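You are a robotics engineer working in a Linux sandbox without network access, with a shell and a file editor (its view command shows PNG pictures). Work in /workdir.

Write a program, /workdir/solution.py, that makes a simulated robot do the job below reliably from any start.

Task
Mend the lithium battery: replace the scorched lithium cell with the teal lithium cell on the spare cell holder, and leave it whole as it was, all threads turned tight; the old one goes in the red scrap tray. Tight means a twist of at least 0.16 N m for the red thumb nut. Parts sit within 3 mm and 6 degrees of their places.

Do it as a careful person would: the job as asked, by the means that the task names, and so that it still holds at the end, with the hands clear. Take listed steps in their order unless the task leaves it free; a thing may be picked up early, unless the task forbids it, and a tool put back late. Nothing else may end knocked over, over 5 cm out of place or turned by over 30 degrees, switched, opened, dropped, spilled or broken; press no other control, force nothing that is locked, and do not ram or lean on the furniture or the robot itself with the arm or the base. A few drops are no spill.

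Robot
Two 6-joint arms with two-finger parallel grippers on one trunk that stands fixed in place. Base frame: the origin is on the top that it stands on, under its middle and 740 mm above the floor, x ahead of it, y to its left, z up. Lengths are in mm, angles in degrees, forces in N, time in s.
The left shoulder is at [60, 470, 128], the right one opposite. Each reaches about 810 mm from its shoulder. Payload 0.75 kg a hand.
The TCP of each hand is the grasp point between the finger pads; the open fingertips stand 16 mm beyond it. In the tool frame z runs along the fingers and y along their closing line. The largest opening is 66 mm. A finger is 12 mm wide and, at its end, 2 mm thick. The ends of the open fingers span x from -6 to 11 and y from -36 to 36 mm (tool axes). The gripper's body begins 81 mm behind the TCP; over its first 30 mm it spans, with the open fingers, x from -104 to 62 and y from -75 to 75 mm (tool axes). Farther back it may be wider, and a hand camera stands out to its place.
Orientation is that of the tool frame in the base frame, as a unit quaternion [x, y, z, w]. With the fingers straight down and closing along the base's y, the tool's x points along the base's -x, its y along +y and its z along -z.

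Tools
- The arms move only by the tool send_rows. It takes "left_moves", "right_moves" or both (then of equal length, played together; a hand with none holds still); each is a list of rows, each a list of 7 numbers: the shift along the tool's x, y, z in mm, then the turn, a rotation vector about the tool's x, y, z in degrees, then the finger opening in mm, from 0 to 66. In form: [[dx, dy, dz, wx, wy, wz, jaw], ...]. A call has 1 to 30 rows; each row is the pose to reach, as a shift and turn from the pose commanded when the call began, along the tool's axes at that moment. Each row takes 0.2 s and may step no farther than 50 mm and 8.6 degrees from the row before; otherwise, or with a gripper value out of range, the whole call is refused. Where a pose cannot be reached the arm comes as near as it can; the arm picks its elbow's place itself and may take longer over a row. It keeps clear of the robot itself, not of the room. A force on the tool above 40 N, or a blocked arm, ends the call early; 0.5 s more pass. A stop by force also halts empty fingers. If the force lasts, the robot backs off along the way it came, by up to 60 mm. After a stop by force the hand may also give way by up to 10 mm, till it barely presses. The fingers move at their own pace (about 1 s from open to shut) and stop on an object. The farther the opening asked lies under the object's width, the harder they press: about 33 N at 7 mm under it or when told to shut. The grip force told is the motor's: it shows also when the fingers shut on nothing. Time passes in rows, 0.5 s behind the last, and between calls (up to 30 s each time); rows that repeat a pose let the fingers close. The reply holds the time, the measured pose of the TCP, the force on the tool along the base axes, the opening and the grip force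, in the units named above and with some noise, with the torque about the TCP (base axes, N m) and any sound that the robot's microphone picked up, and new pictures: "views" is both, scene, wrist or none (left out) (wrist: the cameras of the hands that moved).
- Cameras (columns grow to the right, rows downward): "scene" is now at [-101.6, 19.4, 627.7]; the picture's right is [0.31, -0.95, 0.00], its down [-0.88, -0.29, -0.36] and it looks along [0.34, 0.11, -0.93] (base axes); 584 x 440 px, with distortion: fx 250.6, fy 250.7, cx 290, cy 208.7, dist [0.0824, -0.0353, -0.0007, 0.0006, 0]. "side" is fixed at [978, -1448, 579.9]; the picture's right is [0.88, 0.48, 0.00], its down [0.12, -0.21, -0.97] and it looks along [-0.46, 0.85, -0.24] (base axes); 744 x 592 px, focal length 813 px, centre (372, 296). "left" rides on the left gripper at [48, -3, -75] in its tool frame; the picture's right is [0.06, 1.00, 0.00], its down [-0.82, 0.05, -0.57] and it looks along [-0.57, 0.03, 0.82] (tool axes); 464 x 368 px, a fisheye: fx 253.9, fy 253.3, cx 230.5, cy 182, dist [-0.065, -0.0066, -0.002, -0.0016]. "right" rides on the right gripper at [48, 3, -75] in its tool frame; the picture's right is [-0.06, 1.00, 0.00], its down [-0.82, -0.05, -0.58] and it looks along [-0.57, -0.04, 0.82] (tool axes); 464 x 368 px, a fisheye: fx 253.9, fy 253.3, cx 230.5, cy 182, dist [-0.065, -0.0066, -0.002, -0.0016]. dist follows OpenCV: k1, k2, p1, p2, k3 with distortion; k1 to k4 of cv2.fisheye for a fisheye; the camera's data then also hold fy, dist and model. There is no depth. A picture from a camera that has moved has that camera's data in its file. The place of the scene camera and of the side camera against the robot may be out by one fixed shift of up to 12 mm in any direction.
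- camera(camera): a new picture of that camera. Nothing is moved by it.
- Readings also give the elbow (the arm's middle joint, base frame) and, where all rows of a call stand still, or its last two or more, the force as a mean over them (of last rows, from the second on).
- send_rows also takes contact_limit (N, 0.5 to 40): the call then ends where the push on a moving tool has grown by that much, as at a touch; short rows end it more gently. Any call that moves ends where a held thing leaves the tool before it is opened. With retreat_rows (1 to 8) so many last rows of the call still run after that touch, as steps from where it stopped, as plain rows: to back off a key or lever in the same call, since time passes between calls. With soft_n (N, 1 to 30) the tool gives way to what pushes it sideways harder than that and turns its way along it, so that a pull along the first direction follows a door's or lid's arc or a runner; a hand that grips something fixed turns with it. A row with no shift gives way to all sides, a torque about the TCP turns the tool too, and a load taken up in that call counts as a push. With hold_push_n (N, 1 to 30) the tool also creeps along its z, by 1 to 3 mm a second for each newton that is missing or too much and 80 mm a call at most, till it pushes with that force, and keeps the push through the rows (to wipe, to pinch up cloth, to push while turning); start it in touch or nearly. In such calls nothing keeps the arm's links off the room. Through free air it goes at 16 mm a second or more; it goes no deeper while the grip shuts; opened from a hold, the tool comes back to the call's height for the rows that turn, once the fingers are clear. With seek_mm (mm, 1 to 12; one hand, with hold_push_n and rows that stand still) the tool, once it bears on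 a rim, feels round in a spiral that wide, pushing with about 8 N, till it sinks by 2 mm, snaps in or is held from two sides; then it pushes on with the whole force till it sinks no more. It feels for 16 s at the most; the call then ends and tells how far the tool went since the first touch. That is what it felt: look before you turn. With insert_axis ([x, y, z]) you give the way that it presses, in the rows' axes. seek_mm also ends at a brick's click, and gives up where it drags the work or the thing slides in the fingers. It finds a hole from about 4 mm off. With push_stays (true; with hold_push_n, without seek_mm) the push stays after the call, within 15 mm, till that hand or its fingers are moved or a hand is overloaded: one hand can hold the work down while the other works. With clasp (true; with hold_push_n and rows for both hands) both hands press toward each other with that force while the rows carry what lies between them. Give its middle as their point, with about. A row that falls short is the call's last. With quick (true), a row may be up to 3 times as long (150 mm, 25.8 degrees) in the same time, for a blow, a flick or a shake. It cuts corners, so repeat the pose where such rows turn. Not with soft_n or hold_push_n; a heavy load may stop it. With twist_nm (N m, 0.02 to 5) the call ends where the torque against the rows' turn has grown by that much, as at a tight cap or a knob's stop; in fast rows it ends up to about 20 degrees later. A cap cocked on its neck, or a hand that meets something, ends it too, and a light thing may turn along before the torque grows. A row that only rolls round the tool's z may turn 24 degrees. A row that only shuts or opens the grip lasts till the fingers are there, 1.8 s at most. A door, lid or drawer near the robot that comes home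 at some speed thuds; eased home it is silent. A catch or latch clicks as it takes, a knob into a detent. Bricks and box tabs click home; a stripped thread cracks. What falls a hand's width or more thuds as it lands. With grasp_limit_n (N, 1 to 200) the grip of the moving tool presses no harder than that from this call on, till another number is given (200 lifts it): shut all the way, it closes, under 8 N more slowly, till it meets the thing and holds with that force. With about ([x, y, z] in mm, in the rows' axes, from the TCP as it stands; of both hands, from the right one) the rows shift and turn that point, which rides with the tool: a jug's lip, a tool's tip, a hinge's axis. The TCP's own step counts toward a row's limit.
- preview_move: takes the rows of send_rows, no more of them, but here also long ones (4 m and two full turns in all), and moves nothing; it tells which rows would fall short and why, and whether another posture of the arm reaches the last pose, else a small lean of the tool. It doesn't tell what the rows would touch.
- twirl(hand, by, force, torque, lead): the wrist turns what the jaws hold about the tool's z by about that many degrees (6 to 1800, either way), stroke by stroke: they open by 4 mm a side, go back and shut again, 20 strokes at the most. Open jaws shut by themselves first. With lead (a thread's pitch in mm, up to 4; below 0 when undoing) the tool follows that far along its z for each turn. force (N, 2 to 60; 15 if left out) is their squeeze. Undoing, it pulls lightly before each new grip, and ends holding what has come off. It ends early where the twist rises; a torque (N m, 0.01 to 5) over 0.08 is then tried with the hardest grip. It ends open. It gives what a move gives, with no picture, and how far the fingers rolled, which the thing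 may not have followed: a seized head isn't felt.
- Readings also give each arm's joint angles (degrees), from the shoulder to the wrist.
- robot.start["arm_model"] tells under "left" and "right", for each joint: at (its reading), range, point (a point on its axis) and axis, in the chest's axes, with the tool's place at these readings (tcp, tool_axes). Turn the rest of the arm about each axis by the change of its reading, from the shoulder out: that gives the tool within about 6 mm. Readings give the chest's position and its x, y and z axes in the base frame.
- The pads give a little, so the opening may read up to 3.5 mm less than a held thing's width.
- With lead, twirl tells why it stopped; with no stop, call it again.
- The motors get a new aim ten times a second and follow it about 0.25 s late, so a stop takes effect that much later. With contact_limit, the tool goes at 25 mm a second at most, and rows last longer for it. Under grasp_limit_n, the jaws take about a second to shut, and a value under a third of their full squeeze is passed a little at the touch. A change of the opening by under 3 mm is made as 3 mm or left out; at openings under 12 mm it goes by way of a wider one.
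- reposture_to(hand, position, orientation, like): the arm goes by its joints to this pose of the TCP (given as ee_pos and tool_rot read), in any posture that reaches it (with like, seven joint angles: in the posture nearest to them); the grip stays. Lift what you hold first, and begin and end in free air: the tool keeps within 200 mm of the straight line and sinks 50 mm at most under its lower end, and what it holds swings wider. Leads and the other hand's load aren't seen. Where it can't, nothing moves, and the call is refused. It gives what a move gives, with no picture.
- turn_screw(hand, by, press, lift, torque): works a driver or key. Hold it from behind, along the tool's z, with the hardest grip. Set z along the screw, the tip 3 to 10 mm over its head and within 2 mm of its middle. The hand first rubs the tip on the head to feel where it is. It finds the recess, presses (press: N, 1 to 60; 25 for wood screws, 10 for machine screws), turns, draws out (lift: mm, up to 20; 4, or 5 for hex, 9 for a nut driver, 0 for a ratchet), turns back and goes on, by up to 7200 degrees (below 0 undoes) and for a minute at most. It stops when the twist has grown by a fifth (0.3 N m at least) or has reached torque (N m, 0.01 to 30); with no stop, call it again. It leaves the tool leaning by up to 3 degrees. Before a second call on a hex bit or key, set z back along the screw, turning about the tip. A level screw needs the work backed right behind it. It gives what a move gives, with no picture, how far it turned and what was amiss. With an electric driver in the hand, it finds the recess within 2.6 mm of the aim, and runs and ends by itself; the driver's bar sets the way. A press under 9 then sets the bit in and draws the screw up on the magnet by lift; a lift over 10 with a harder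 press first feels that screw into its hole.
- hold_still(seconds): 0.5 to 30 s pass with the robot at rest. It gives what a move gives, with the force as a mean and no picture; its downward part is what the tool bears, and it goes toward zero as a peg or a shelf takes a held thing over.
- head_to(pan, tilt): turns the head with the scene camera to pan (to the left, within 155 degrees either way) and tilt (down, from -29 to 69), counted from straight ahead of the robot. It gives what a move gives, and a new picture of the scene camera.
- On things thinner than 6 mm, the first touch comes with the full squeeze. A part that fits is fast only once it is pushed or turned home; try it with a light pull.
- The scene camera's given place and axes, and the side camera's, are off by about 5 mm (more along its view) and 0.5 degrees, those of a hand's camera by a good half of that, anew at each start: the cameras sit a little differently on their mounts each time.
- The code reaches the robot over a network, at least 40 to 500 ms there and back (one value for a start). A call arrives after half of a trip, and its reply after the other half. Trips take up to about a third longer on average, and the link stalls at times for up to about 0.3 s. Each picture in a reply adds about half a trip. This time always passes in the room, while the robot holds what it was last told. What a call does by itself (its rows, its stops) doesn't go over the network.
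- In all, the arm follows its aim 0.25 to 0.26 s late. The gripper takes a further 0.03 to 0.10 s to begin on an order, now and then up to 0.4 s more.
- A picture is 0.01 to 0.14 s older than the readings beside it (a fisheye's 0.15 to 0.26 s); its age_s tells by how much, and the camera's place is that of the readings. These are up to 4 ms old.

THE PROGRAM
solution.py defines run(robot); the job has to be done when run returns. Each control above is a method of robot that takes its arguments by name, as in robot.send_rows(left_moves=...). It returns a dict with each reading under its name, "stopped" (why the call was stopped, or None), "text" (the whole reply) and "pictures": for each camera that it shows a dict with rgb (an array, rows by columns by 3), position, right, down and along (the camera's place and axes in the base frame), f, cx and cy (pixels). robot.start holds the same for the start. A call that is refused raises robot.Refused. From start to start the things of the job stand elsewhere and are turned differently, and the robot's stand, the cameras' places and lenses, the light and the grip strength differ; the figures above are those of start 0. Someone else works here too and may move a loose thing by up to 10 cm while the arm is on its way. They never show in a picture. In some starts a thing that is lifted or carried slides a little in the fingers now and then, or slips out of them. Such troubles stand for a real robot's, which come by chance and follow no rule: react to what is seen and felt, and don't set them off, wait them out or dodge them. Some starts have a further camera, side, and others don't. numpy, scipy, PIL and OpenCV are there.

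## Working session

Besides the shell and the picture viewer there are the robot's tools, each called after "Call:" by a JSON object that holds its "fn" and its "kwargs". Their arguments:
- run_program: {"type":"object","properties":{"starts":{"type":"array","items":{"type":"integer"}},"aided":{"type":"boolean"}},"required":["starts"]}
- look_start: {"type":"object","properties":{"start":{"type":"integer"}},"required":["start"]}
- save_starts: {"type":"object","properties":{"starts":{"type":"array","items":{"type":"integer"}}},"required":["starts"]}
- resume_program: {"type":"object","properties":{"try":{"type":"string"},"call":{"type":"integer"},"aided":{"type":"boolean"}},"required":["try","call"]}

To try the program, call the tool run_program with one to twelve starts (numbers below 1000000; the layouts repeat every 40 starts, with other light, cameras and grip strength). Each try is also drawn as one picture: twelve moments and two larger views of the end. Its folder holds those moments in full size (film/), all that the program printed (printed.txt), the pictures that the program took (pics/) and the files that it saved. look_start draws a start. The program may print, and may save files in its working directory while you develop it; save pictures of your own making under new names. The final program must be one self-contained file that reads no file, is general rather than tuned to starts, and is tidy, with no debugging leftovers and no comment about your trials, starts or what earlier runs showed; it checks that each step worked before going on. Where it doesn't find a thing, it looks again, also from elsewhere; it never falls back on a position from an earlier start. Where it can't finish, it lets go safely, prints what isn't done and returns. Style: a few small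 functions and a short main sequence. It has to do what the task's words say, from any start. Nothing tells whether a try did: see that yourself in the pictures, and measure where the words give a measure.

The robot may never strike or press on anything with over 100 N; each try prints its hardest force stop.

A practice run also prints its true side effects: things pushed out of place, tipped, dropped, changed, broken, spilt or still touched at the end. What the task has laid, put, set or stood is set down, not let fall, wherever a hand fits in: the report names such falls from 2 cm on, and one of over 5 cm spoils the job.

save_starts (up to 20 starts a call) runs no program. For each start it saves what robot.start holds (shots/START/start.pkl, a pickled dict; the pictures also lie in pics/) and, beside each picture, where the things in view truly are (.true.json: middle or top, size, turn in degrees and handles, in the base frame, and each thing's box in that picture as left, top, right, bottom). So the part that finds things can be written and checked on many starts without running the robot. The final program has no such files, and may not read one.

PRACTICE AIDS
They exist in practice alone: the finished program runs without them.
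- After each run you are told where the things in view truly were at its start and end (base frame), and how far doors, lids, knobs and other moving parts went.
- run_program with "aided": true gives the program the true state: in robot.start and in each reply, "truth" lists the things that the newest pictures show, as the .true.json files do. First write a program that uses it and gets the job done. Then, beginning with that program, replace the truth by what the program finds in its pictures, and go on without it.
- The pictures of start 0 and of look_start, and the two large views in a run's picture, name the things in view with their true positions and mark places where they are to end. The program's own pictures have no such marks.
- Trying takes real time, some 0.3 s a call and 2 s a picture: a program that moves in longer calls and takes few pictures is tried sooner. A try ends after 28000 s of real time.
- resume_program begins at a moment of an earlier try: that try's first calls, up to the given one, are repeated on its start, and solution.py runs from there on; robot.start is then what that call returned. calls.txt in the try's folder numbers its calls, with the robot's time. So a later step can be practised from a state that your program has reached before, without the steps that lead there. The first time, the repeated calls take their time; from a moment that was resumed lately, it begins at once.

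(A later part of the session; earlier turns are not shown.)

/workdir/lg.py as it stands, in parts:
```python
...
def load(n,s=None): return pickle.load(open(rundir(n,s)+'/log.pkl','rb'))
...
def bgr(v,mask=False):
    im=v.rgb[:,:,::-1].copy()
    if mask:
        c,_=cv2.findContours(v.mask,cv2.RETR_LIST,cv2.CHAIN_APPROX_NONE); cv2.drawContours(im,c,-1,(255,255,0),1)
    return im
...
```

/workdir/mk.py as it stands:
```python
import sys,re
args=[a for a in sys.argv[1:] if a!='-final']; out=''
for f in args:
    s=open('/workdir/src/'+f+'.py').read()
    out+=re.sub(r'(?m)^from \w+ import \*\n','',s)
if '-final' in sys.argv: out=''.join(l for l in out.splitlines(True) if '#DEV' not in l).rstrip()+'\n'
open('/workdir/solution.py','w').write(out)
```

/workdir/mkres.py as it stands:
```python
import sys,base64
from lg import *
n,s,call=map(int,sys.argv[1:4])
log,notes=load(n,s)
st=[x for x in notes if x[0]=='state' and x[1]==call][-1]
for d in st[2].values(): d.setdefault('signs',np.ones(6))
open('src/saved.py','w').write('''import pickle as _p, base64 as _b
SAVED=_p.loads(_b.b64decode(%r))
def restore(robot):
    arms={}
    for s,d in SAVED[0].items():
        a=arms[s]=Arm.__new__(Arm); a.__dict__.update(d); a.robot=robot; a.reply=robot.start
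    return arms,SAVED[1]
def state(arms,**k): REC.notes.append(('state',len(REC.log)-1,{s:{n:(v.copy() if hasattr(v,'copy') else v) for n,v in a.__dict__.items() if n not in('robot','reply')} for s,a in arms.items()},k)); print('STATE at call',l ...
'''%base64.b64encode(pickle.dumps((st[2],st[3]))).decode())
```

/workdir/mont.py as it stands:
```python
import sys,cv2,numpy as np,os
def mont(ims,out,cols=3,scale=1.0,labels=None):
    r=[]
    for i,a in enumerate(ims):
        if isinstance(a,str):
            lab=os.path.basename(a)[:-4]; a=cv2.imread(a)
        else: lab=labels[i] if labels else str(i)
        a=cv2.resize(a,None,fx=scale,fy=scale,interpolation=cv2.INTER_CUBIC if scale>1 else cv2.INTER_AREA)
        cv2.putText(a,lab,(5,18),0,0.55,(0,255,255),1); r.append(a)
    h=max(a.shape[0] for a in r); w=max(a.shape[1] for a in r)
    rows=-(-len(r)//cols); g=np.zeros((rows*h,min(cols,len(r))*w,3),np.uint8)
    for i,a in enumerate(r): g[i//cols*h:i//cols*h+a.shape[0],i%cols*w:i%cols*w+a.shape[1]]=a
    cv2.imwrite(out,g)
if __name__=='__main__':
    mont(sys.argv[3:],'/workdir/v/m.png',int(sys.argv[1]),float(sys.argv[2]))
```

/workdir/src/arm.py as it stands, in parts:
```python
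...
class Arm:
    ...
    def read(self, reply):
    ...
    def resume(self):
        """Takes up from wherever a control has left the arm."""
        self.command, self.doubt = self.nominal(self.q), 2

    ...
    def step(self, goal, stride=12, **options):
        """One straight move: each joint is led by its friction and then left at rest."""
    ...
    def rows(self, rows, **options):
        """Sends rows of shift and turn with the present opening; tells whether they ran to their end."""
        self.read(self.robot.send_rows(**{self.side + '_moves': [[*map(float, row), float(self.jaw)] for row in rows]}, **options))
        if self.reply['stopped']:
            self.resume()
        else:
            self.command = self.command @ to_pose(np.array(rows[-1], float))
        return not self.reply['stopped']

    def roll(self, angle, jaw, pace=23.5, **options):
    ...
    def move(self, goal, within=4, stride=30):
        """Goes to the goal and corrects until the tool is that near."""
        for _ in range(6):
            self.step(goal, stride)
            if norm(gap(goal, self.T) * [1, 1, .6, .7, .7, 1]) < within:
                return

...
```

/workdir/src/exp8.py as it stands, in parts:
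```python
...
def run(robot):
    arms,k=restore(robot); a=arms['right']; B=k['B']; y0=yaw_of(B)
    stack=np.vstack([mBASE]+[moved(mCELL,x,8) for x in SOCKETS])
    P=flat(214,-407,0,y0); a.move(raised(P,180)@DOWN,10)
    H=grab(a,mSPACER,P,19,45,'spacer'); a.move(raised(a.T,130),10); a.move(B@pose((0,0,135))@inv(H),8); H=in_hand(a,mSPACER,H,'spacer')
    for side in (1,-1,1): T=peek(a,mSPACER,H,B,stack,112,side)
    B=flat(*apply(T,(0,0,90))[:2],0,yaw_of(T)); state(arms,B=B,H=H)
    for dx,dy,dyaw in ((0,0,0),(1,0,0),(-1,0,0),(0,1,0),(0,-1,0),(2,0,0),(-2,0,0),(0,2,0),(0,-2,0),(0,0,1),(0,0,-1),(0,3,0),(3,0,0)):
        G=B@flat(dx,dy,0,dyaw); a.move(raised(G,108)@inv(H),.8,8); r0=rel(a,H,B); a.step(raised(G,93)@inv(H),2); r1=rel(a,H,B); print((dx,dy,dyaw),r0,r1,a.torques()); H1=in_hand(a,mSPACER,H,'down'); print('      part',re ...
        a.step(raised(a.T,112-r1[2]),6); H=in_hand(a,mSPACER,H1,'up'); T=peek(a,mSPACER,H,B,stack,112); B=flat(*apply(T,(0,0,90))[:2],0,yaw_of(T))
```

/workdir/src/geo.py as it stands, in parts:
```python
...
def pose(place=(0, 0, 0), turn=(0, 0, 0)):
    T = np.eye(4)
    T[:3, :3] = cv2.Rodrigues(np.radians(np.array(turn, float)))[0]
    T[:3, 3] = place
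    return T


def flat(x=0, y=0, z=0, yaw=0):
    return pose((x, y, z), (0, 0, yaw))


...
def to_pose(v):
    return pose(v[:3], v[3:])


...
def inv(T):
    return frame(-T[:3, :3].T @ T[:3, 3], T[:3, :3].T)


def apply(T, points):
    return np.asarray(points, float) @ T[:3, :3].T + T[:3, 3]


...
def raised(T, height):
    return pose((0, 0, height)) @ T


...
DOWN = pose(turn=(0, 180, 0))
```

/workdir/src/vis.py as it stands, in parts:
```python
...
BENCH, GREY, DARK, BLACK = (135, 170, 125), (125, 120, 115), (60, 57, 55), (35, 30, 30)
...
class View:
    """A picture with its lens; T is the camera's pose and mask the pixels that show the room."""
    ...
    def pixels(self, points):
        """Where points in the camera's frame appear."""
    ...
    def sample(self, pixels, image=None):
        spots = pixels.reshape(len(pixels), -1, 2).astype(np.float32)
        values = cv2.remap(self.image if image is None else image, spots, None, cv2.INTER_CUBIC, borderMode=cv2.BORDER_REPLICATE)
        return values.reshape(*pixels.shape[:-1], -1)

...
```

```bash
cd /workdir && python3 - <<'E'
from lg import *
log,notes=load(14)
for i,(n,k,r) in enumerate(log):
    if i: print(i,len(k.get('right_moves',[])),r['stopped'],r['right_ee_pos'],r['right_joint angles'],[l for l in r['text'].split('\n') if not l.startswith(('left_','right_','chest','head','time'))][:2])
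E
```

```text
1 15 None [206.1, -409.5, 179.2] [21.1, -38.4, 0.0, 132.5, 1.0, 86.4, -89.4] ["right joints allow a turn about the tool's z of: [260.0, -80.0]"]
2 7 None [206.1, -408.6, 83.4] [22.4, -31.0, 0.0, 147.3, 0.4, 65.8, -88.0] ["right hand out of reach, approached as far as the arm can: row 5 (row 5: the arm would meet the robot's body; short by 21.0 mm and 0.0 degrees)", "right joints allow a turn about the tool's z of: [260.0, -80.0]"]
3 4 None [200.8, -410.8, 72.3] [22.8, -29.1, 0.0, 148.5, 0.0, 64.7, -87.8] ["right joints allow a turn about the tool's z of: [260.0, -80.0]"]
4 4 None [199.0, -411.5, 72.1] [22.7, -29.0, 0.0, 148.6, 0.0, 65.2, -88.0] ["right hand out of reach, approached as far as the arm can: row 1 (row 1: the arm would meet the robot's body; short by 7.0 mm and 2.0 degrees)", "right joints allow a turn about the tool's z of: [0.0, 0.0]"]
5 4 None [197.9, -412.1, 72.2] [22.7, -28.9, 0.0, 148.6, 0.0, 65.6, -88.0] ["right hand out of reach, approached as far as the arm can: row 1 (row 1: the arm would meet the robot's body; short by 12.0 mm and 4.0 degrees)", "right joints allow a turn about the tool's z of: [0.0, 0.0]"]
6 4 None [197.8, -412.1, 72.2] [22.7, -28.9, 0.0, 148.6, 0.0, 65.6, -88.0] ["right hand out of reach, approached as far as the arm can: row 1 (row 1: the arm would meet the robot's body; short by 13.0 mm and 5.0 degrees)", "right joints allow a turn about the tool's z of: [0.0, 0.0]"]
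7 4 None [197.7, -412.1, 72.1] [22.7, -28.9, 0.0, 148.6, 0.0, 65.6, -88.0] ["right hand out of reach, approached as far as the arm can: row 1 (row 1: the arm would meet the robot's body; short by 13.0 mm and 5.0 degrees)", "right joints allow a turn about the tool's z of: [0.0, 0.0]"]
8 1 None [197.7, -412.1, 72.1] [22.7, -28.9, 0.0, 148.6, 0.0, 65.6, -88.0] ["right joints allow a turn about the tool's z of: [0.0, 0.0]"]
9 5 None [197.6, -412.2, 72.1] [22.7, -28.9, 0.0, 148.6, 0.0, 65.6, -88.0] ["right hand out of reach, approached as far as the arm can: row 1 (row 1: the arm would meet the robot's body; short by 14.0 mm and 5.0 degrees)", "right joints allow a turn about the tool's z of: [0.0, 0.0]"]
10 5 None [189.1, -415.3, 85.6] [23.0, -29.5, 0.0, 146.4, -0.1, 72.2, -87.6] ["right hand out of reach, approached as far as the arm can: row 1 (row 1: the arm would meet the robot's body; short by 14.0 mm and 2.0 degrees)", "right joints allow a turn about the tool's z of: [0.0, -80.0]"]
11 7 None [182.5, -420.4, 96.9] [22.4, -29.5, 0.0, 144.5, -0.2, 77.7, -88.3] ["right hand out of reach, approached as far as the arm can: row 5 (row 5: the arm would meet the robot's body; short by 13.0 mm and 2.0 degrees)", "right joints allow a turn about the tool's z of: [20.0, -80.0]"]
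12 8 None [171.9, -425.5, 94.9] [21.8, -29.1, 0.0, 145.3, -0.1, 79.8, -88.0] ["right hand out of reach, approached as far as the arm can: row 6 (row 6: the arm would meet the robot's body; short by 6.0 mm and 1.0 degrees)", "right joints allow a turn about the tool's z of: [20.0, -10.0]"]
13 8 None [159.6, -429.5, 96.4] [22.2, -29.4, 0.0, 145.8, 0.0, 82.8, -88.4] ["right hand out of reach, approached as far as the arm can: row 6 (row 6: the arm would meet the robot's body; short by 6.0 mm and 1.0 degrees)", "right joints allow a turn about the tool's z of: [50.0, -10.0]"]
14 10 None [144.2, -433.9, 110.3] [22.6, -27.6, 0.0, 144.0, 0.3, 90.7, -87.7] ["right hand out of reach, approached as far as the arm can: row 7 (row 7: the arm would meet the robot's body; short by 12.0 mm and 3.0 degrees)", "right joints allow a turn about the tool's z of: [10.0, 0.0]"]
15 20 None [120.4, -444.8, 124.7] [22.2, -27.4, 0.0, 144.2, 0.1, 99.1, -88.0] ["right hand out of reach, approached as far as the arm can: row 16 (row 16: the arm would meet the robot's body; short by 5.0 mm and 1.0 degrees)", "right joints allow a turn about the tool's z of: [10.0, -10.0]"]
16 1 None [121.9, -444.5, 123.8] [22.0, -27.5, 0.0, 144.2, 0.1, 98.6, -88.2] ["right joints allow a turn about the tool's z of: [40.0, -80.0]"]
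17 20 None [110.1, -450.0, 206.4] [22.2, -21.2, 0.0, 134.2, -0.1, 125.1, -88.0] ['right hand out of reach, approached as far as the arm can: row 4 (row 4: joint 5 at its end (1 is at the shoulder); short by 13.0 mm and 4.0 degrees)', "right joints allow a turn about the tool's z of: [260.0, -80.0]"]
18 5 None [111.4, -449.2, 187.7] [22.1, -22.6, 0.0, 136.1, -0.1, 119.4, -88.0] ["right joints allow a turn about the tool's z of: [260.0, -80.0]"]
19 20 None [114.9, -447.0, 207.6] [22.2, -19.6, 0.0, 133.2, 0.1, 125.3, -87.7] ['right hand out of reach, approached as far as the arm can: row 2 (row 2: joint 5 at its end (1 is at the shoulder); short by 28.0 mm and 8.0 degrees)', "right joints allow a turn about the tool's z of: [260.0, -80.0]"]
20 14 None [112.2, -447.4, 171.3] [22.3, -22.8, 0.0, 138.1, 0.3, 114.7, -87.6] ["right hand out of reach, approached as far as the arm can: row 7 (row 7: the arm would meet the robot's body; short by 9.0 mm and 3.0 degrees)", "right joints allow a turn about the tool's z of: [0.0, -80.0]"]
21 20 None [116.4, -446.2, 205.2] [22.2, -18.1, 0.0, 133.3, 0.3, 125.2, -87.7] ['right hand out of reach, approached as far as the arm can: row 2 (row 2: joint 5 at its end (1 is at the shoulder); short by 9.0 mm and 3.0 degrees)', "right joints allow a turn about the tool's z of: [260.0, -80.0]"]
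22 12 None [113.5, -445.0, 161.9] [23.1, -23.0, 0.0, 139.0, 0.6, 111.9, -87.3] ["right hand out of reach, approached as far as the arm can: row 8 (row 8: the arm would meet the robot's body; short by 9.0 mm and 3.0 degrees)", "right joints allow a turn about the tool's z of: [0.0, -80.0]"]
23 20 None [116.2, -443.0, 204.5] [23.3, -17.7, 0.0, 133.3, 0.9, 125.0, -87.0] ['right hand out of reach, approached as far as the arm can: row 2 (row 2: joint 5 at its end (1 is at the shoulder); short by 7.0 mm and 2.0 degrees)', "right joints allow a turn about the tool's z of: [260.0, -80.0]"]
24 10 None [112.8, -444.5, 165.4] [23.1, -23.1, 0.0, 138.6, 0.8, 112.8, -87.5] ["right hand out of reach, approached as far as the arm can: row 8 (row 8: the arm would meet the robot's body; short by 10.0 mm and 3.0 degrees)", "right joints allow a turn about the tool's z of: [0.0, -80.0]"]
25 20 None [116.5, -442.7, 204.3] [23.2, -17.4, 0.0, 133.2, 1.0, 125.1, -87.2] ['right hand out of reach, approached as far as the arm can: row 2 (row 2: joint 5 at its end (1 is at the shoulder); short by 9.0 mm and 2.0 degrees)', "right joints allow a turn about the tool's z of: [260.0, -80.0]"]
26 10 None [113.4, -445.6, 163.5] [22.7, -23.6, 0.0, 138.9, 0.6, 112.1, -87.9] ["right hand out of reach, approached as far as the arm can: row 8 (row 8: the arm would meet the robot's body; short by 5.0 mm and 2.0 degrees)", "right joints allow a turn about the tool's z of: [0.0, -80.0]"]
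27 1 None [113.0, -446.3, 163.2] [22.6, -24.0, 0.0, 139.0, 0.4, 112.0, -88.1] ["right joints allow a turn about the tool's z of: [260.0, -80.0]"]
28 11 None [118.7, -444.8, 205.6] [22.5, -17.9, 0.0, 132.7, 0.3, 125.0, -88.2] ['right hand out of reach, approached as far as the arm can: row 2 (row 2: joint 5 at its end (1 is at the shoulder); short by 4.0 mm and 1.0 degrees)', "right joints allow a turn about the tool's z of: [260.0, -80.0]"]
29 1 None [119.3, -444.4, 206.5] [22.5, -17.8, 0.0, 132.5, 0.3, 125.3, -88.3] ["right joints allow a turn about the tool's z of: [260.0, -80.0]"]
```

```bash
cd /workdir && python3 - <<'E'
s=open('src/arm.py').read()
s=s.replace("""        if self.reply['stopped']:
            self.resume()
        else:
            self.command = self.command @ to_pose(np.array(rows[-1], float))
        return not self.reply['stopped']
""","""        if self.reply['stopped'] or 'out of reach' in self.reply['text']:
            print('   STOP', self.reply['stopped'], [l for l in self.reply['text'].split('\\n') if 'out of reach' in l])  #DEV
            self.resume()
            return False
        self.command = self.command @ to_pose(np.array(rows[-1], float))
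        return True
""")
open('src/arm.py','w').write(s)
s=open('src/exp8.py').read()
s=s.replace("P=flat(214,-407,0,y0); a.move(raised(P,180)@DOWN,10)","P=raised(B,64); a.move(raised(P,100)@DOWN,10)").replace("a.move(raised(a.T,130),10); a.move(B@pose((0,0,135))@inv(H),8)","a.step(raised(a.T,20),6); a.step(raised(a.T,25),6)")
open('src/exp8.py','w').write(s)
E
python3 mkres.py 13 36 53; python3 mk.py geo vis arm parts exp3 exp5 saved exp8 rec
```

```text
(no output)
```

Call:
{"fn": "resume_program", "kwargs": {"try": "013_start36", "call": 182, "aided": true}}

```text
start 36: the program ran to its end; ended at 592 s after 149 calls; force stops 0; side effects: bp spacer is still touched; picture: runs/015_start36/film.png
truly, at the start (base frame, mm): battery base middle [200.0, -38.0, 52.0], turned -69.0 degrees; teal lithium cell middle [189.0, -8.0, 41.0], turned -69.0 degrees; teal lithium cell middle [197.0, -28.0, 41.0], turned -69.0 degrees; teal lithium cell middle [212.0, -288.0, 33.0], turned 92.0 degrees; teal lithium cell middle [212.0, -67.0, 41.0], turned -69.0 degrees; grey battery hood middle [200.0, -38.0, 78.0], turned -69.0 degrees; red thumb nut middle [179.0, 18.0, 102.0], turned -69.0 degrees; red thumb nut middle [222.0, -94.0, 102.0], turned -69.0 degrees; scorched lithium cell middle [204.0, -48.0, 41.0], turned -69.0 degrees; red scrap tray top [251.0, 167.0, 4.0], turned -86.0 degrees; battery leaflet middle [460.0, -123.0, 133.0], turned -84.0 degrees; red scrap tray middle [251.0, 167.0, 14.0], turned -86.0 degrees; spare cell holder middle [261.0, -262.0, 11.0], turned -92.0 degrees; yellow polishing cloth middle [423.0, 310.0, 18.0], its own corners [[497.0, 290.0, 1.0], [512.0, 374.0, 7.0], [339.0, 287.0, 1.0], [414.0, 184.0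, 1.0]], 29% lying open
truly, at the end (base frame, mm): battery base middle [199.0, -39.0, 52.0], turned -69.0 degrees; teal lithium cell middle [188.0, -9.0, 41.0], turned -69.0 degrees; teal lithium cell middle [196.0, -29.0, 41.0], turned -69.0 degrees; teal lithium cell middle [212.0, -288.0, 33.0], turned 92.0 degrees; teal lithium cell middle [210.0, -68.0, 41.0], turned -69.0 degrees; orange cell spacer middle [173.0, -49.0, 116.0], turned -69.0 degrees; blue contact board middle [99.0, -291.0, 9.0], turned -69.0 degrees; grey battery hood middle [19.0, -265.0, 18.0], turned -72.0 degrees; red thumb nut middle [134.0, -174.0, 7.0], turned -57.0 degrees; red thumb nut middle [73.0, -172.0, 7.0], turned -45.0 degrees; scorched lithium cell middle [203.0, -49.0, 41.0], turned -69.0 degrees; red scrap tray top [251.0, 167.0, 4.0], turned -86.0 degrees; red scrap tray middle [251.0, 167.0, 14.0], turned -86.0 degrees; spare cell holder middle [261.0, -262.0, 11.0], turned -92.0 degrees; battery leaflet middle [460.0, -123.0, 133.0], turned -84.0 degrees; yellow polishing cloth middle [423.0, 310.0, 18.0], its own corners [[497.0, 290.0, 1.0], [512.0, 374.0, 7.0], [339.0, 287.0, 1.0], [414.0, 184.0, 1.0]], 29% lying open
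91 29.1
peek [ 0.31  0.15 -0.27  0.31  0.03 -0.01] 0.77
(0, 2, 0) [  0.68   2.13 108.51  -0.03  -0.08   0.02] [-0.42  1.06 95.62 -0.23 -0.19  0.07] [-0.05 -0.75  0.14  0.08 -0.01  0.05]
   in hand [  0.72  -0.05 -18.62   0.76  -0.96   0.09] 0.91 29.1
      part [-0.49  1.05 95.74 -0.12 -0.19  0.07] [199.0, -39.0, 52.0] [0.0, 104.0] y-69.0 t0
   in hand [  0.77  -0.04 -18.69   0.68  -0.94   0.1 ] 0.94 29.1
peek [-0.48  0.62 -0.25  0.34  0.04  0.1 ] 0.76
(0, -2, 0) [  0.25  -2.13 108.58  -0.16  -0.02  -0.21] [  1.01  -2.79 103.37  -0.47  -0.56  -0.08] [-0.4   2.39  2.98  0.22 -0.65 -0.03]
   in hand [  0.83  -0.07 -18.88   0.65  -0.89   0.12] 0.89 29.1
      part [  1.08  -2.83 103.18  -0.5   -0.55  -0.03] [199.0, -39.0, 52.0] [0.0, 104.0] y-69.0 t0
   in hand [  0.96  -0.07 -18.91   0.74  -0.85   0.11] 0.89 29.1
peek [ 0.15  0.42  0.01  0.3  -0.03 -0.09] 0.78
(0, 0, 1) [  0.34  -0.29 109.01  -0.29  -0.34   1.16] [ 1.29  0.3  94.84  0.15 -0.17  0.76] [-0.53 -0.51  0.3   0.08 -0.17 -0.01]
   in hand [  0.81  -0.05 -18.77   0.66  -0.57   0.08] 0.90 29.1
      part [ 1.14  0.32 94.98  0.08  0.11  0.78] [199.0, -39.0, 52.0] [0.0, 104.0] y-69.0 t0
   in hand [  0.73  -0.05 -18.7    0.59  -0.51   0.05] 0.93 29.1
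peek [-0.    0.72  0.04  0.32  0.01 -0.02] 0.77
(0, 0, -1) [ -0.11  -0.37 109.    -0.16   0.01  -0.84] [ 0.76 -0.48 96.92 -0.2  -0.23 -0.7 ] [ 0.05  3.04  3.13 -0.03 -0.34  0.17]
   in hand [  1.37  -0.04 -18.22   0.61  -5.3    0.53] 0.92 29.1
      part [ 1.47 -0.6  97.3  -0.21 -5.08 -0.21] [199.0, -39.0, 52.0] [0.0, 104.0] y-69.0 t0
   in hand [  1.22  -0.01 -18.12   0.74  -5.3    0.44] 0.92 29.1
peek [-0.26  0.76 -0.07  0.39  0.02 -0.04] 0.77
(0, 3, 0) [ -0.37   3.45 108.66   0.02  -0.03  -0.  ] [  0.83   0.58 101.22  -0.81  -0.91   0.25] [ 0.01  0.82  1.8   0.01 -0.44  0.03]
   in hand [  1.03   0.02 -18.08   0.84  -4.49   0.34] 0.93 29.1
      part [  0.54   0.67 101.07  -0.69  -0.08   0.17] [199.0, -39.0, 52.0] [0.0, 104.0] y-69.0 t0
   in hand [  0.97   0.05 -18.03   0.95  -4.47   0.34] 0.92 29.1
peek [ 0.28  0.12 -0.29  0.29  0.   -0.02] 0.75
(3, 0, 0) [  3.56  -0.18 108.63  -0.16  -0.33   0.12] [  2.91   0.2  103.57  -0.52  -0.58  -0.21] [ 0.41  4.77  4.8  -0.   -0.74  0.08]
   in hand [  1.14   0.05 -18.18   1.06  -4.29   0.33] 0.90 29.1
      part [  3.78  -0.31 103.24  -0.54  -0.53  -0.29] [199.0, -39.0, 52.0] [0.0, 104.0] y-69.0 t0
   in hand [  1.     0.07 -18.04   1.16  -4.15   0.28] 0.93 29.1
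peek [-0.05  0.53  0.01  0.3  -0.03  0.01] 0.75
```

```bash
cd /workdir && cat runs/015_start36/printed.txt | cut -c1-200
```

```text
found [ 0.42 -0.27 -0.36  0.01  0.05 -0.18] 0.9902439024390244
   in hand [  0.63  -0.2  -18.68   0.05  -0.51   0.09] 0.92 29.1
   in hand [  0.58  -0.16 -18.59   0.25  -0.4    0.11] 0.91 29.1
peek [ 0.32 -0.38 -0.11  0.31 -0.01 -0.27] 0.78
peek [ 0.23 -0.85  0.06 -0.29  0.03 -0.08] 0.71
peek [ 0.16 -0.15 -0.1   0.35  0.01 -0.26] 0.75
STATE at call 18
(0, 0, 0) [  0.1    0.13 108.63  -0.27  -0.29   0.05] [ 0.04 -0.06 94.18 -0.09 -0.14 -0.23] [-0.27 -0.14 -0.4   0.11 -0.36 -0.02]
   in hand [  0.51  -0.1  -18.51   0.37  -0.37   0.13] 0.91 29.1
      part [-0.01  0.01 94.27  0.05 -0.17 -0.21] [199.0, -39.0, 52.0] [0.0, 104.0] y-69.0 t0
   in hand [  0.74  -0.1  -18.76   0.38  -0.44   0.09] 0.91 29.1
peek [ 0.3   0.55 -0.2   0.3  -0.    0.01] 0.77
(1, 0, 0) [  1.05  -0.19 109.24  -0.16  -0.09  -0.17] [ 1.14 -0.08 93.5   0.08 -0.04 -0.06] [ 0.16 -0.29  0.34  0.09 -0.12  0.02]
   in hand [  0.62  -0.08 -18.49   0.47  -0.81   0.15] 0.91 29.1
      part [ 1.05  0.03 93.77  0.18 -0.41  0.01] [199.0, -39.0, 52.0] [0.0, 104.0] y-69.0 t0
   in hand [  0.76  -0.06 -18.75   0.48  -0.93   0.13] 0.93 29.1
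peek [-0.15  0.62  0.07  0.31  0.02 -0.02] 0.79
(-1, 0, 0) [ -0.37  -0.21 107.86  -0.26  -0.51  -0.22] [-0.31  0.42 93.42 -0.12 -0.41  0.04] [ 0.04 -0.16 -1.96 -0.15  0.53 -0.02]
   in hand [  0.58  -0.09 -18.51   0.51  -0.83   0.12] 0.92 29.1
      part [-0.49  0.4  93.75 -0.06 -0.28  0.03] [199.0, -39.0, 52.0] [0.0, 104.0] y-69.0 t0
   in hand [  0.83  -0.07 -18.77   0.56  -0.9    0.08] 0.90 29.1
peek [-0.08  0.44 -0.17  0.26  0.03  0.03] 0.78
(0, 1, 0) [ -0.19   0.79 107.9   -0.16  -0.2    0.02] [-0.01  0.36 96.41 -0.27 -0.3   0.08] [-0.41  0.98 -0.39  0.12  0.14 -0.02]
   in hand [  0.73  -0.04 -18.7    0.63  -0.92   0.13] 0.89 29.1
      part [-0.15  0.3  96.38 -0.2  -0.31  0.13] [199.0, -39.0, 52.0] [0.0, 104.0] y-69.0 t0
   in hand [  0.82  -0.05 -18.74   0.63  -0.91   0.1 ] 0.91 29.1
peek [ 0.03  0.15 -0.03  0.32 -0.02 -0.  ] 0.74
(0, -1, 0) [  0.12  -0.83 108.74  -0.23  -0.17   0.04] [ 0.44 -0.37 94.1   0.02 -0.09  0.04] [-0.3  -0.54  1.82 -0.12 -0.45 -0.04]
   in hand [  0.8   -0.05 -18.79   0.62  -0.99   0.17] 0.89 29.1
      part [ 0.29 -0.43 93.85  0.03 -0.16  0.12] [199.0, -39.0, 52.0] [0.0, 104.0] y-69.0 t0
   in hand [  0.73  -0.06 -18.68   0.57  -0.91   0.08] 0.90 29.1
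peek [-0.    0.71 -0.07  0.32  0.03 -0.07] 0.77
(2, 0, 0) [  1.66   0.02 109.1   -0.12  -0.23   0.03] [ 1.12 -0.39 93.87 -0.22  0.03  0.08] [ 0.7   0.34  0.3  -0.1  -0.36  0.05]
   in hand [  0.85  -0.07 -18.85   0.57  -1.1    0.17] 0.91 29.1
      part [ 1.28 -0.3  93.6  -0.22 -0.16  0.18] [199.0, -39.0, 52.0] [0.0, 104.0] y-69.0 t0
   in hand [  0.73  -0.03 -18.66   0.58  -1.01   0.13] 0.93 29.1
peek [-0.01  0.71  0.02  0.31  0.    0.04] 0.78
(-2, 0, 0) [ -2.04   0.21 108.3   -0.08  -0.23   0.2 ] [-0.33  0.33 94.11 -0.1  -0.45  0.15] [-0.45  0.07  0.57  0.14  0.19  0.08]
   in hand [  0.68  -0.05 -18.57   0.64  -0.92   0.12] 0.90 29.1
      part [-0.41  0.3  94.2  -0.12 -0.29  0.14] [199.0, -39.0, 52.0] [0.0, 104.0] y-69.0 t0
   in hand [  0.79  -0.03 -18.74   0.65  -0.96   0.09] 0.91 29.1
peek [ 0.31  0.15 -0.27  0.31  0.03 -0.01] 0.77
(0, 2, 0) [  0.68   2.13 108.51  -0.03  -0.08   0.02] [-0.42  1.06 95.62 -0.23 -0.19  0.07] [-0.05 -0.75  0.14  0.08 -0.01  0.05]
   in hand [  0.72  -0.05 -18.62   0.76  -0.96   0.09] 0.91 29.1
      part [-0.49  1.05 95.74 -0.12 -0.19  0.07] [199.0, -39.0, 52.0] [0.0, 104.0] y-69.0 t0
   in hand [  0.77  -0.04 -18.69   0.68  -0.94   0.1 ] 0.94 29.1
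peek [-0.48  0.62 -0.25  0.34  0.04  0.1 ] 0.76
(0, -2, 0) [  0.25  -2.13 108.58  -0.16  -0.02  -0.21] [  1.01  -2.79 103.37  -0.47  -0.56  -0.08] [-0.4   2.39  2.98  0.22 -0.65 -0.03]
   in hand [  0.83  -0.07 -18.88   0.65  -0.89   0.12] 0.89 29.1
      part [  1.08  -2.83 103.18  -0.5   -0.55  -0.03] [199.0, -39.0, 52.0] [0.0, 104.0] y-69.0 t0
   in hand [  0.96  -0.07 -18.91   0.74  -0.85   0.11] 0.89 29.1
peek [ 0.15  0.42  0.01  0.3  -0.03 -0.09] 0.78
(0, 0, 1) [  0.34  -0.29 109.01  -0.29  -0.34   1.16] [ 1.29  0.3  94.84  0.15 -0.17  0.76] [-0.53 -0.51  0.3   0.08 -0.17 -0.01]
   in hand [  0.81  -0.05 -18.77   0.66  -0.57   0.08] 0.90 29.1
      part [ 1.14  0.32 94.98  0.08  0.11  0.78] [199.0, -39.0, 52.0] [0.0, 104.0] y-69.0 t0
   in hand [  0.73  -0.05 -18.7    0.59  -0.51   0.05] 0.93 29.1
peek [-0.    0.72  0.04  0.32  0.01 -0.02] 0.77
(0, 0, -1) [ -0.11  -0.37 109.    -0.16   0.01  -0.84] [ 0.76 -0.48 96.92 -0.2  -0.23 -0.7 ] [ 0.05  3.04  3.13 -0.03 -0.34  0.17]
   in hand [  1.37  -0.04 -18.22   0.61  -5.3    0.53] 0.92 29.1
      part [ 1.47 -0.6  97.3  -0.21 -5.08 -0.21] [199.0, -39.0, 52.0] [0.0, 104.0] y-69.0 t0
   in hand [  1.22  -0.01 -18.12   0.74  -5.3    0.44] 0.92 29.1
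peek [-0.26  0.76 -0.07  0.39  0.02 -0.04] 0.77
(0, 3, 0) [ -0.37   3.45 108.66   0.02  -0.03  -0.  ] [  0.83   0.58 101.22  -0.81  -0.91   0.25] [ 0.01  0.82  1.8   0.01 -0.44  0.03]
   in hand [  1.03   0.02 -18.08   0.84  -4.49   0.34] 0.93 29.1
      part [  0.54   0.67 101.07  -0.69  -0.08   0.17] [199.0, -39.0, 52.0] [0.0, 104.0] y-69.0 t0
   in hand [  0.97   0.05 -18.03   0.95  -4.47   0.34] 0.92 29.1
peek [ 0.28  0.12 -0.29  0.29  0.   -0.02] 0.75
(3, 0, 0) [  3.56  -0.18 108.63  -0.16  -0.33   0.12] [  2.91   0.2  103.57  -0.52  -0.58  -0.21] [ 0.41  4.77  4.8  -0.   -0.74  0.08]
   in hand [  1.14   0.05 -18.18   1.06  -4.29   0.33] 0.90 29.1
      part [  3.78  -0.31 103.24  -0.54  -0.53  -0.29] [199.0, -39.0, 52.0] [0.0, 104.0] y-69.0 t0
   in hand [  1.     0.07 -18.04   1.16  -4.15   0.28] 0.93 29.1
peek [-0.05  0.53  0.01  0.3  -0.03  0.01] 0.75
```

```bash
cd /workdir && python3 - <<'E'
from lg import *
mont([f'shots/{s}/pics/000_scene.png' for s in (0,10,17,20,12,14,19,29,5)],'v/m.png',3,1.1)
log,notes=load(12,28)
print(list(log[20][2].keys()))
print(sum('out of reach' in r['text'] for _,_,r in log[1:]))
for i,(n,k,r) in enumerate(log):
    if i and 40<i<56: print(i,r['right_ee_pos'],r['right_joint angles'][6],[l[-60:] for l in r['text'].split('\n') if 'allow' in l or 'out of' in l])
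E
```

```text
['stopped', 'text', 'time', 'left_ee_pos', 'left_tool_rot', 'left_wrist_force', 'left_moment', 'left_width', 'left_grip_force', 'left_joint angles', 'left_elbow', 'right_ee_pos', 'right_tool_rot', 'right_wrist_force', 'right_moment', 'right_width', 'right_grip_force', 'right_joint angles', 'right_elbow', "right joints allow a turn about the tool's z of", 'chest position', 'chest axes', 'head pan, tilt', 'truth', 'pictures']
0
41 [104.8, -35.4, 117.6] 159.5 ["ht joints allow a turn about the tool's z of: [10.0, -330.0]"]
42 [104.9, -36.8, 116.9] 159.9 ["ht joints allow a turn about the tool's z of: [10.0, -330.0]"]
43 [104.3, -36.6, 117.8] -159.7 ["ht joints allow a turn about the tool's z of: [330.0, -10.0]"]
44 [104.3, -36.8, 118.1] 159.8 ["ht joints allow a turn about the tool's z of: [10.0, -330.0]"]
45 [104.3, -36.5, 118.7] -159.8 ["ht joints allow a turn about the tool's z of: [330.0, -10.0]"]
46 [104.5, -36.7, 127.8] -159.5 ["ht joints allow a turn about the tool's z of: [330.0, -10.0]"]
47 [104.5, -36.7, 127.9] -159.5 ["ht joints allow a turn about the tool's z of: [330.0, -10.0]"]
48 [104.8, -37.3, 159.9] -159.7 ["ht joints allow a turn about the tool's z of: [330.0, -10.0]"]
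49 [149.1, -166.5, 162.6] -99.5 ["ht joints allow a turn about the tool's z of: [270.0, -70.0]"]
50 [151.3, -166.9, 34.6] -99.9 ["ht joints allow a turn about the tool's z of: [270.0, -70.0]"]
51 [151.2, -167.6, 29.0] -99.5 ["ht joints allow a turn about the tool's z of: [270.0, -70.0]"]
52 [151.2, -167.5, 29.0] -99.5 ["ht joints allow a turn about the tool's z of: [270.0, -70.0]"]
53 [149.7, -164.8, 21.6] -100.0 ["ht joints allow a turn about the tool's z of: [270.0, -70.0]"]
54 [149.7, -164.7, 21.5] -100.0 ["ht joints allow a turn about the tool's z of: [270.0, -70.0]"]
55 [149.5, -169.1, 43.9] -99.9 ["ht joints allow a turn about the tool's z of: [270.0, -70.0]"]
```

View /workdir/v/m.png

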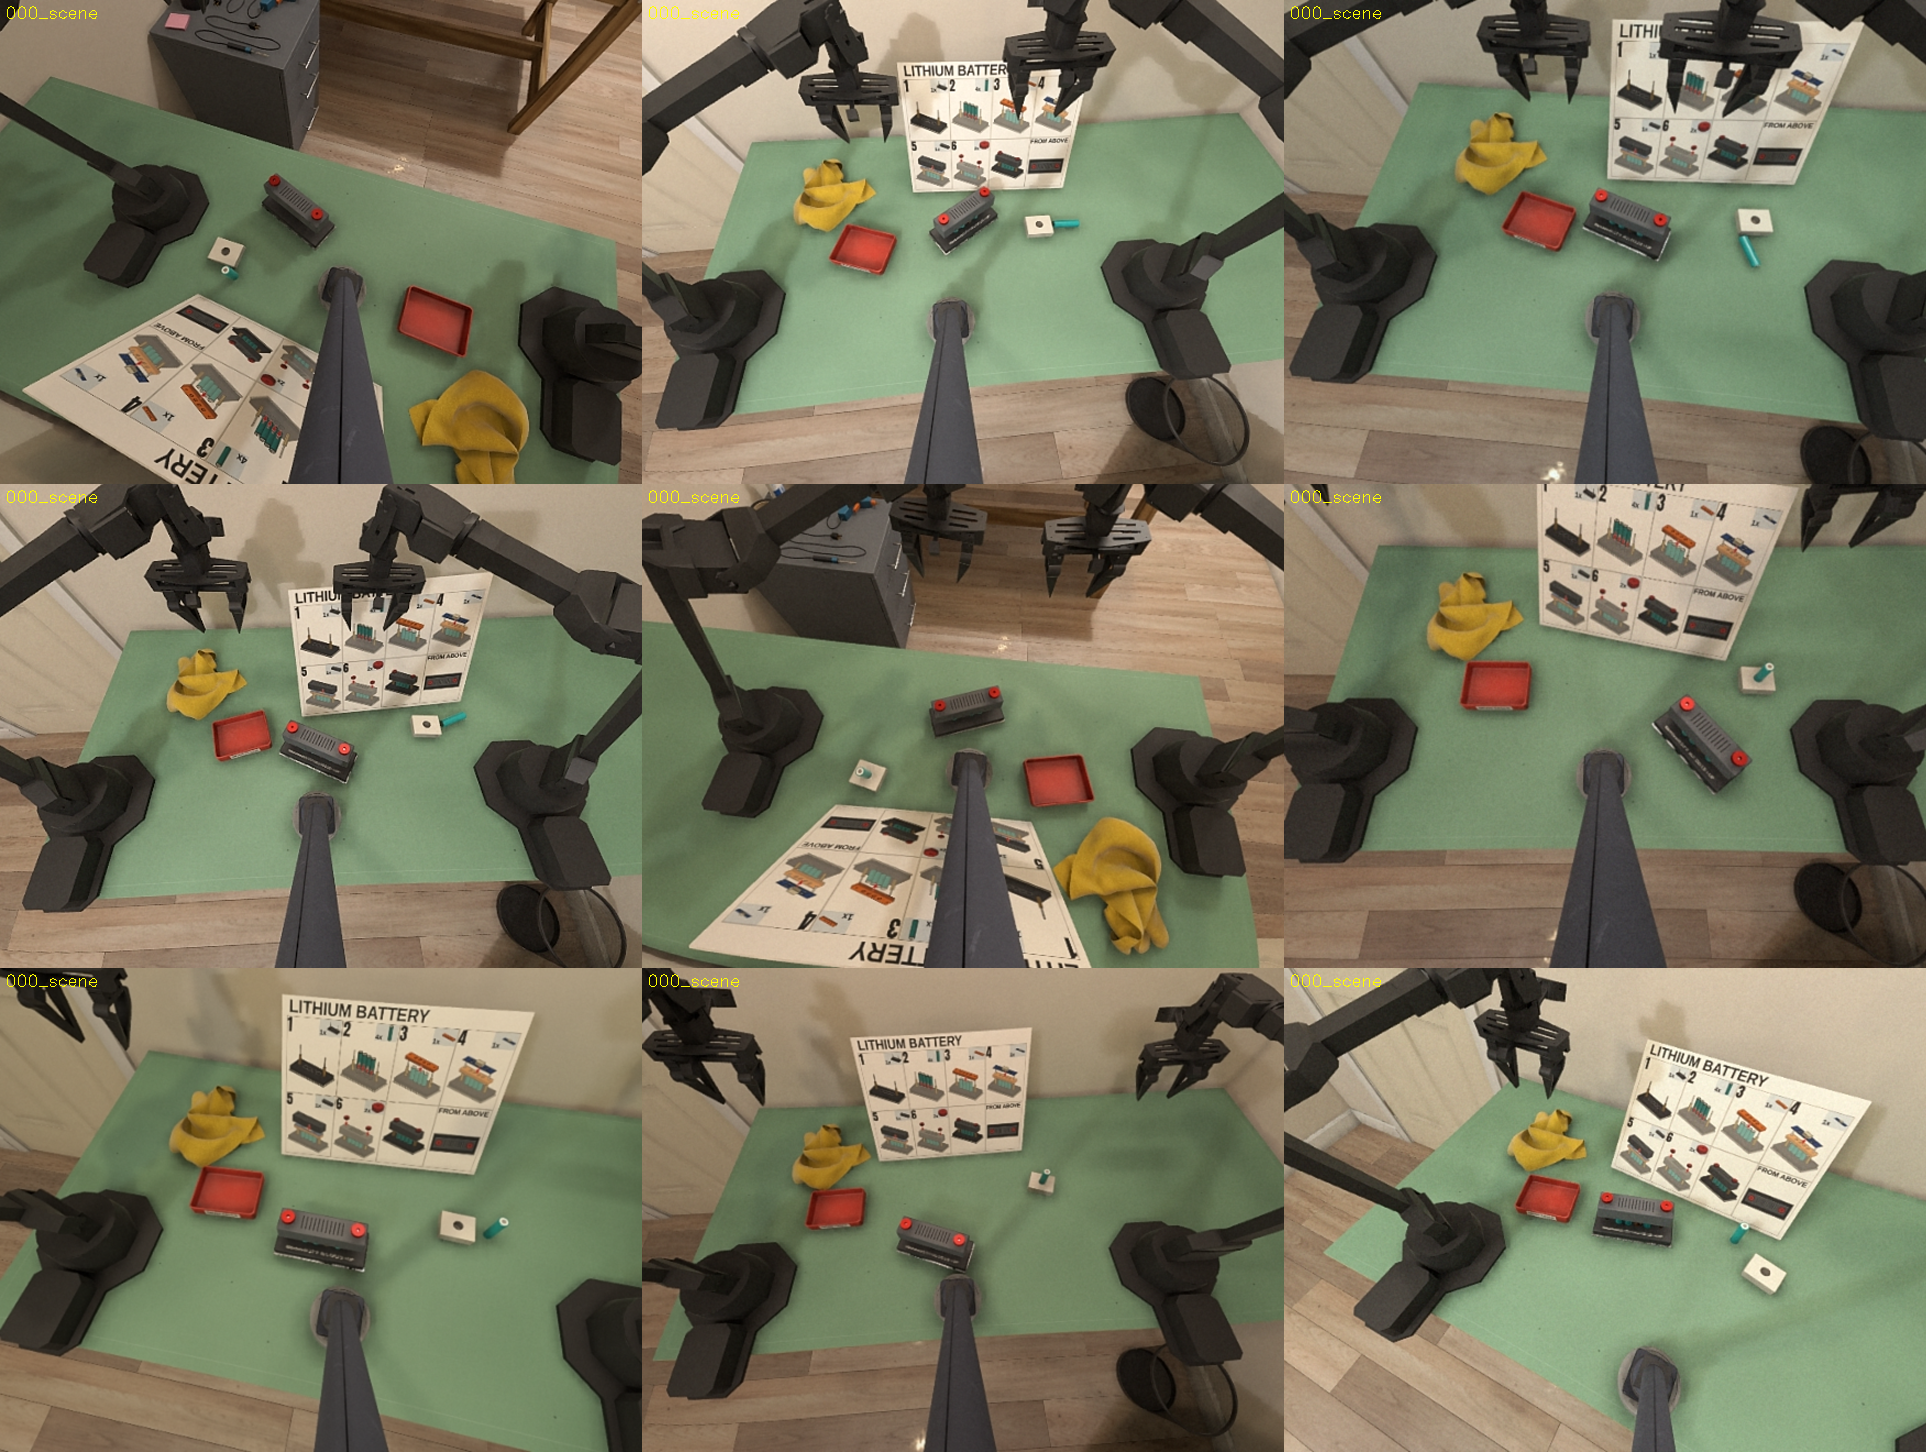

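```bash
cd /workdir && cat > sc.py <<'E'
from lg import *
from vis import *
import json
def scene(s):
    st=pickle.load(open(f'/workdir/shots/{s}/start.pkl','rb')); T={}
    for f in glob.glob(f'/workdir/shots/{s}/pics/*.true.json'):
        for o in json.load(open(f))['things']:
            if 'centre' in o: T[(o['name'],tuple(o['centre']))]=o
    L=list(T.values()); g=lambda n:[o for o in L if o['name']==n]
    P=lambda o:flat(*o['centre'][:2],o['foot_top_z'][0],o['yaw'])
    sp=[o for o in g('teal lithium cell') if o['foot_top_z'][0]!=8][0]
    return st,dict(battery=P(g('battery base')[0]),tray=P(g('red scrap tray')[0]),holder=P(g('spare cell holder')[0]),spare=P(sp),spare_o=sp,leaflet=P(g('battery leaflet')[0]))
E
cat > t8.py <<'E'
from sc import *
out={}; caps=[]
for s in range(40):
    st,t=scene(s); v=View(st['pictures']['scene']); log=np.log(v.image+8)
    gr=log[...,1]-log[...,[0,2]].max(-1); lo,hi=np.percentile(gr,[75,95]); b=np.median(v.image[(gr>lo)&(gr<hi)],0)
    im=v.image*np.array(BENCH)/b
    def at(T,p): return v.sample(v.pixels(apply(inv(v.T)@T,[p])),im.astype(np.float32))[0]
    for k,T,p in (('nut',t['battery'],(60,0,107)),('hood',t['battery'],(0,0,90)),('tray',t['tray'],(0,0,4)),('holder',t['holder'],(22,0,20)),('cell',t['spare'],(0,0,38 if t['spare_o']['foot_top_z'][1]>30 else 9))):
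        out.setdefault(k,[]).append(at(T,p))
    out.setdefault('bench',[]).append(b)
    u=v.pixels(apply(inv(v.T)@t['spare'],[(0,0,35)]))[0].astype(int); caps.append(cv2.resize(bgr(v)[u[1]-24:u[1]+24,u[0]-24:u[0]+24],None,fx=4.5,fy=4.5,interpolation=cv2.INTER_CUBIC))
for k,a in out.items(): a=np.array(a); print(k,np.percentile(a,[10,50,90],axis=0).round().tolist(),np.percentile(a/a.sum(1,keepdims=True),[5,50,95],axis=0).round(2).tolist())
mont(caps,'v/m.png',8,1)
E
python3 t8.py
```

```text
Traceback (most recent call last):
  File "/workdir/t8.py", line 4, in <module>
    st,t=scene(s); v=View(st['pictures']['scene']); log=np.log(v.image+8)
         ~~~~~^^^
  File "/workdir/sc.py", line 12, in scene
    return st,dict(battery=P(g('battery base')[0]),tray=P(g('red scrap tray')[0]),holder=P(g('spare cell holder')[0]),spare=P(sp),spare_o=sp,leaflet=P(g('battery leaflet')[0]))
                                                          ~~~~~~~~~~~~~~~~~~~^^^
IndexError: list index out of range
```

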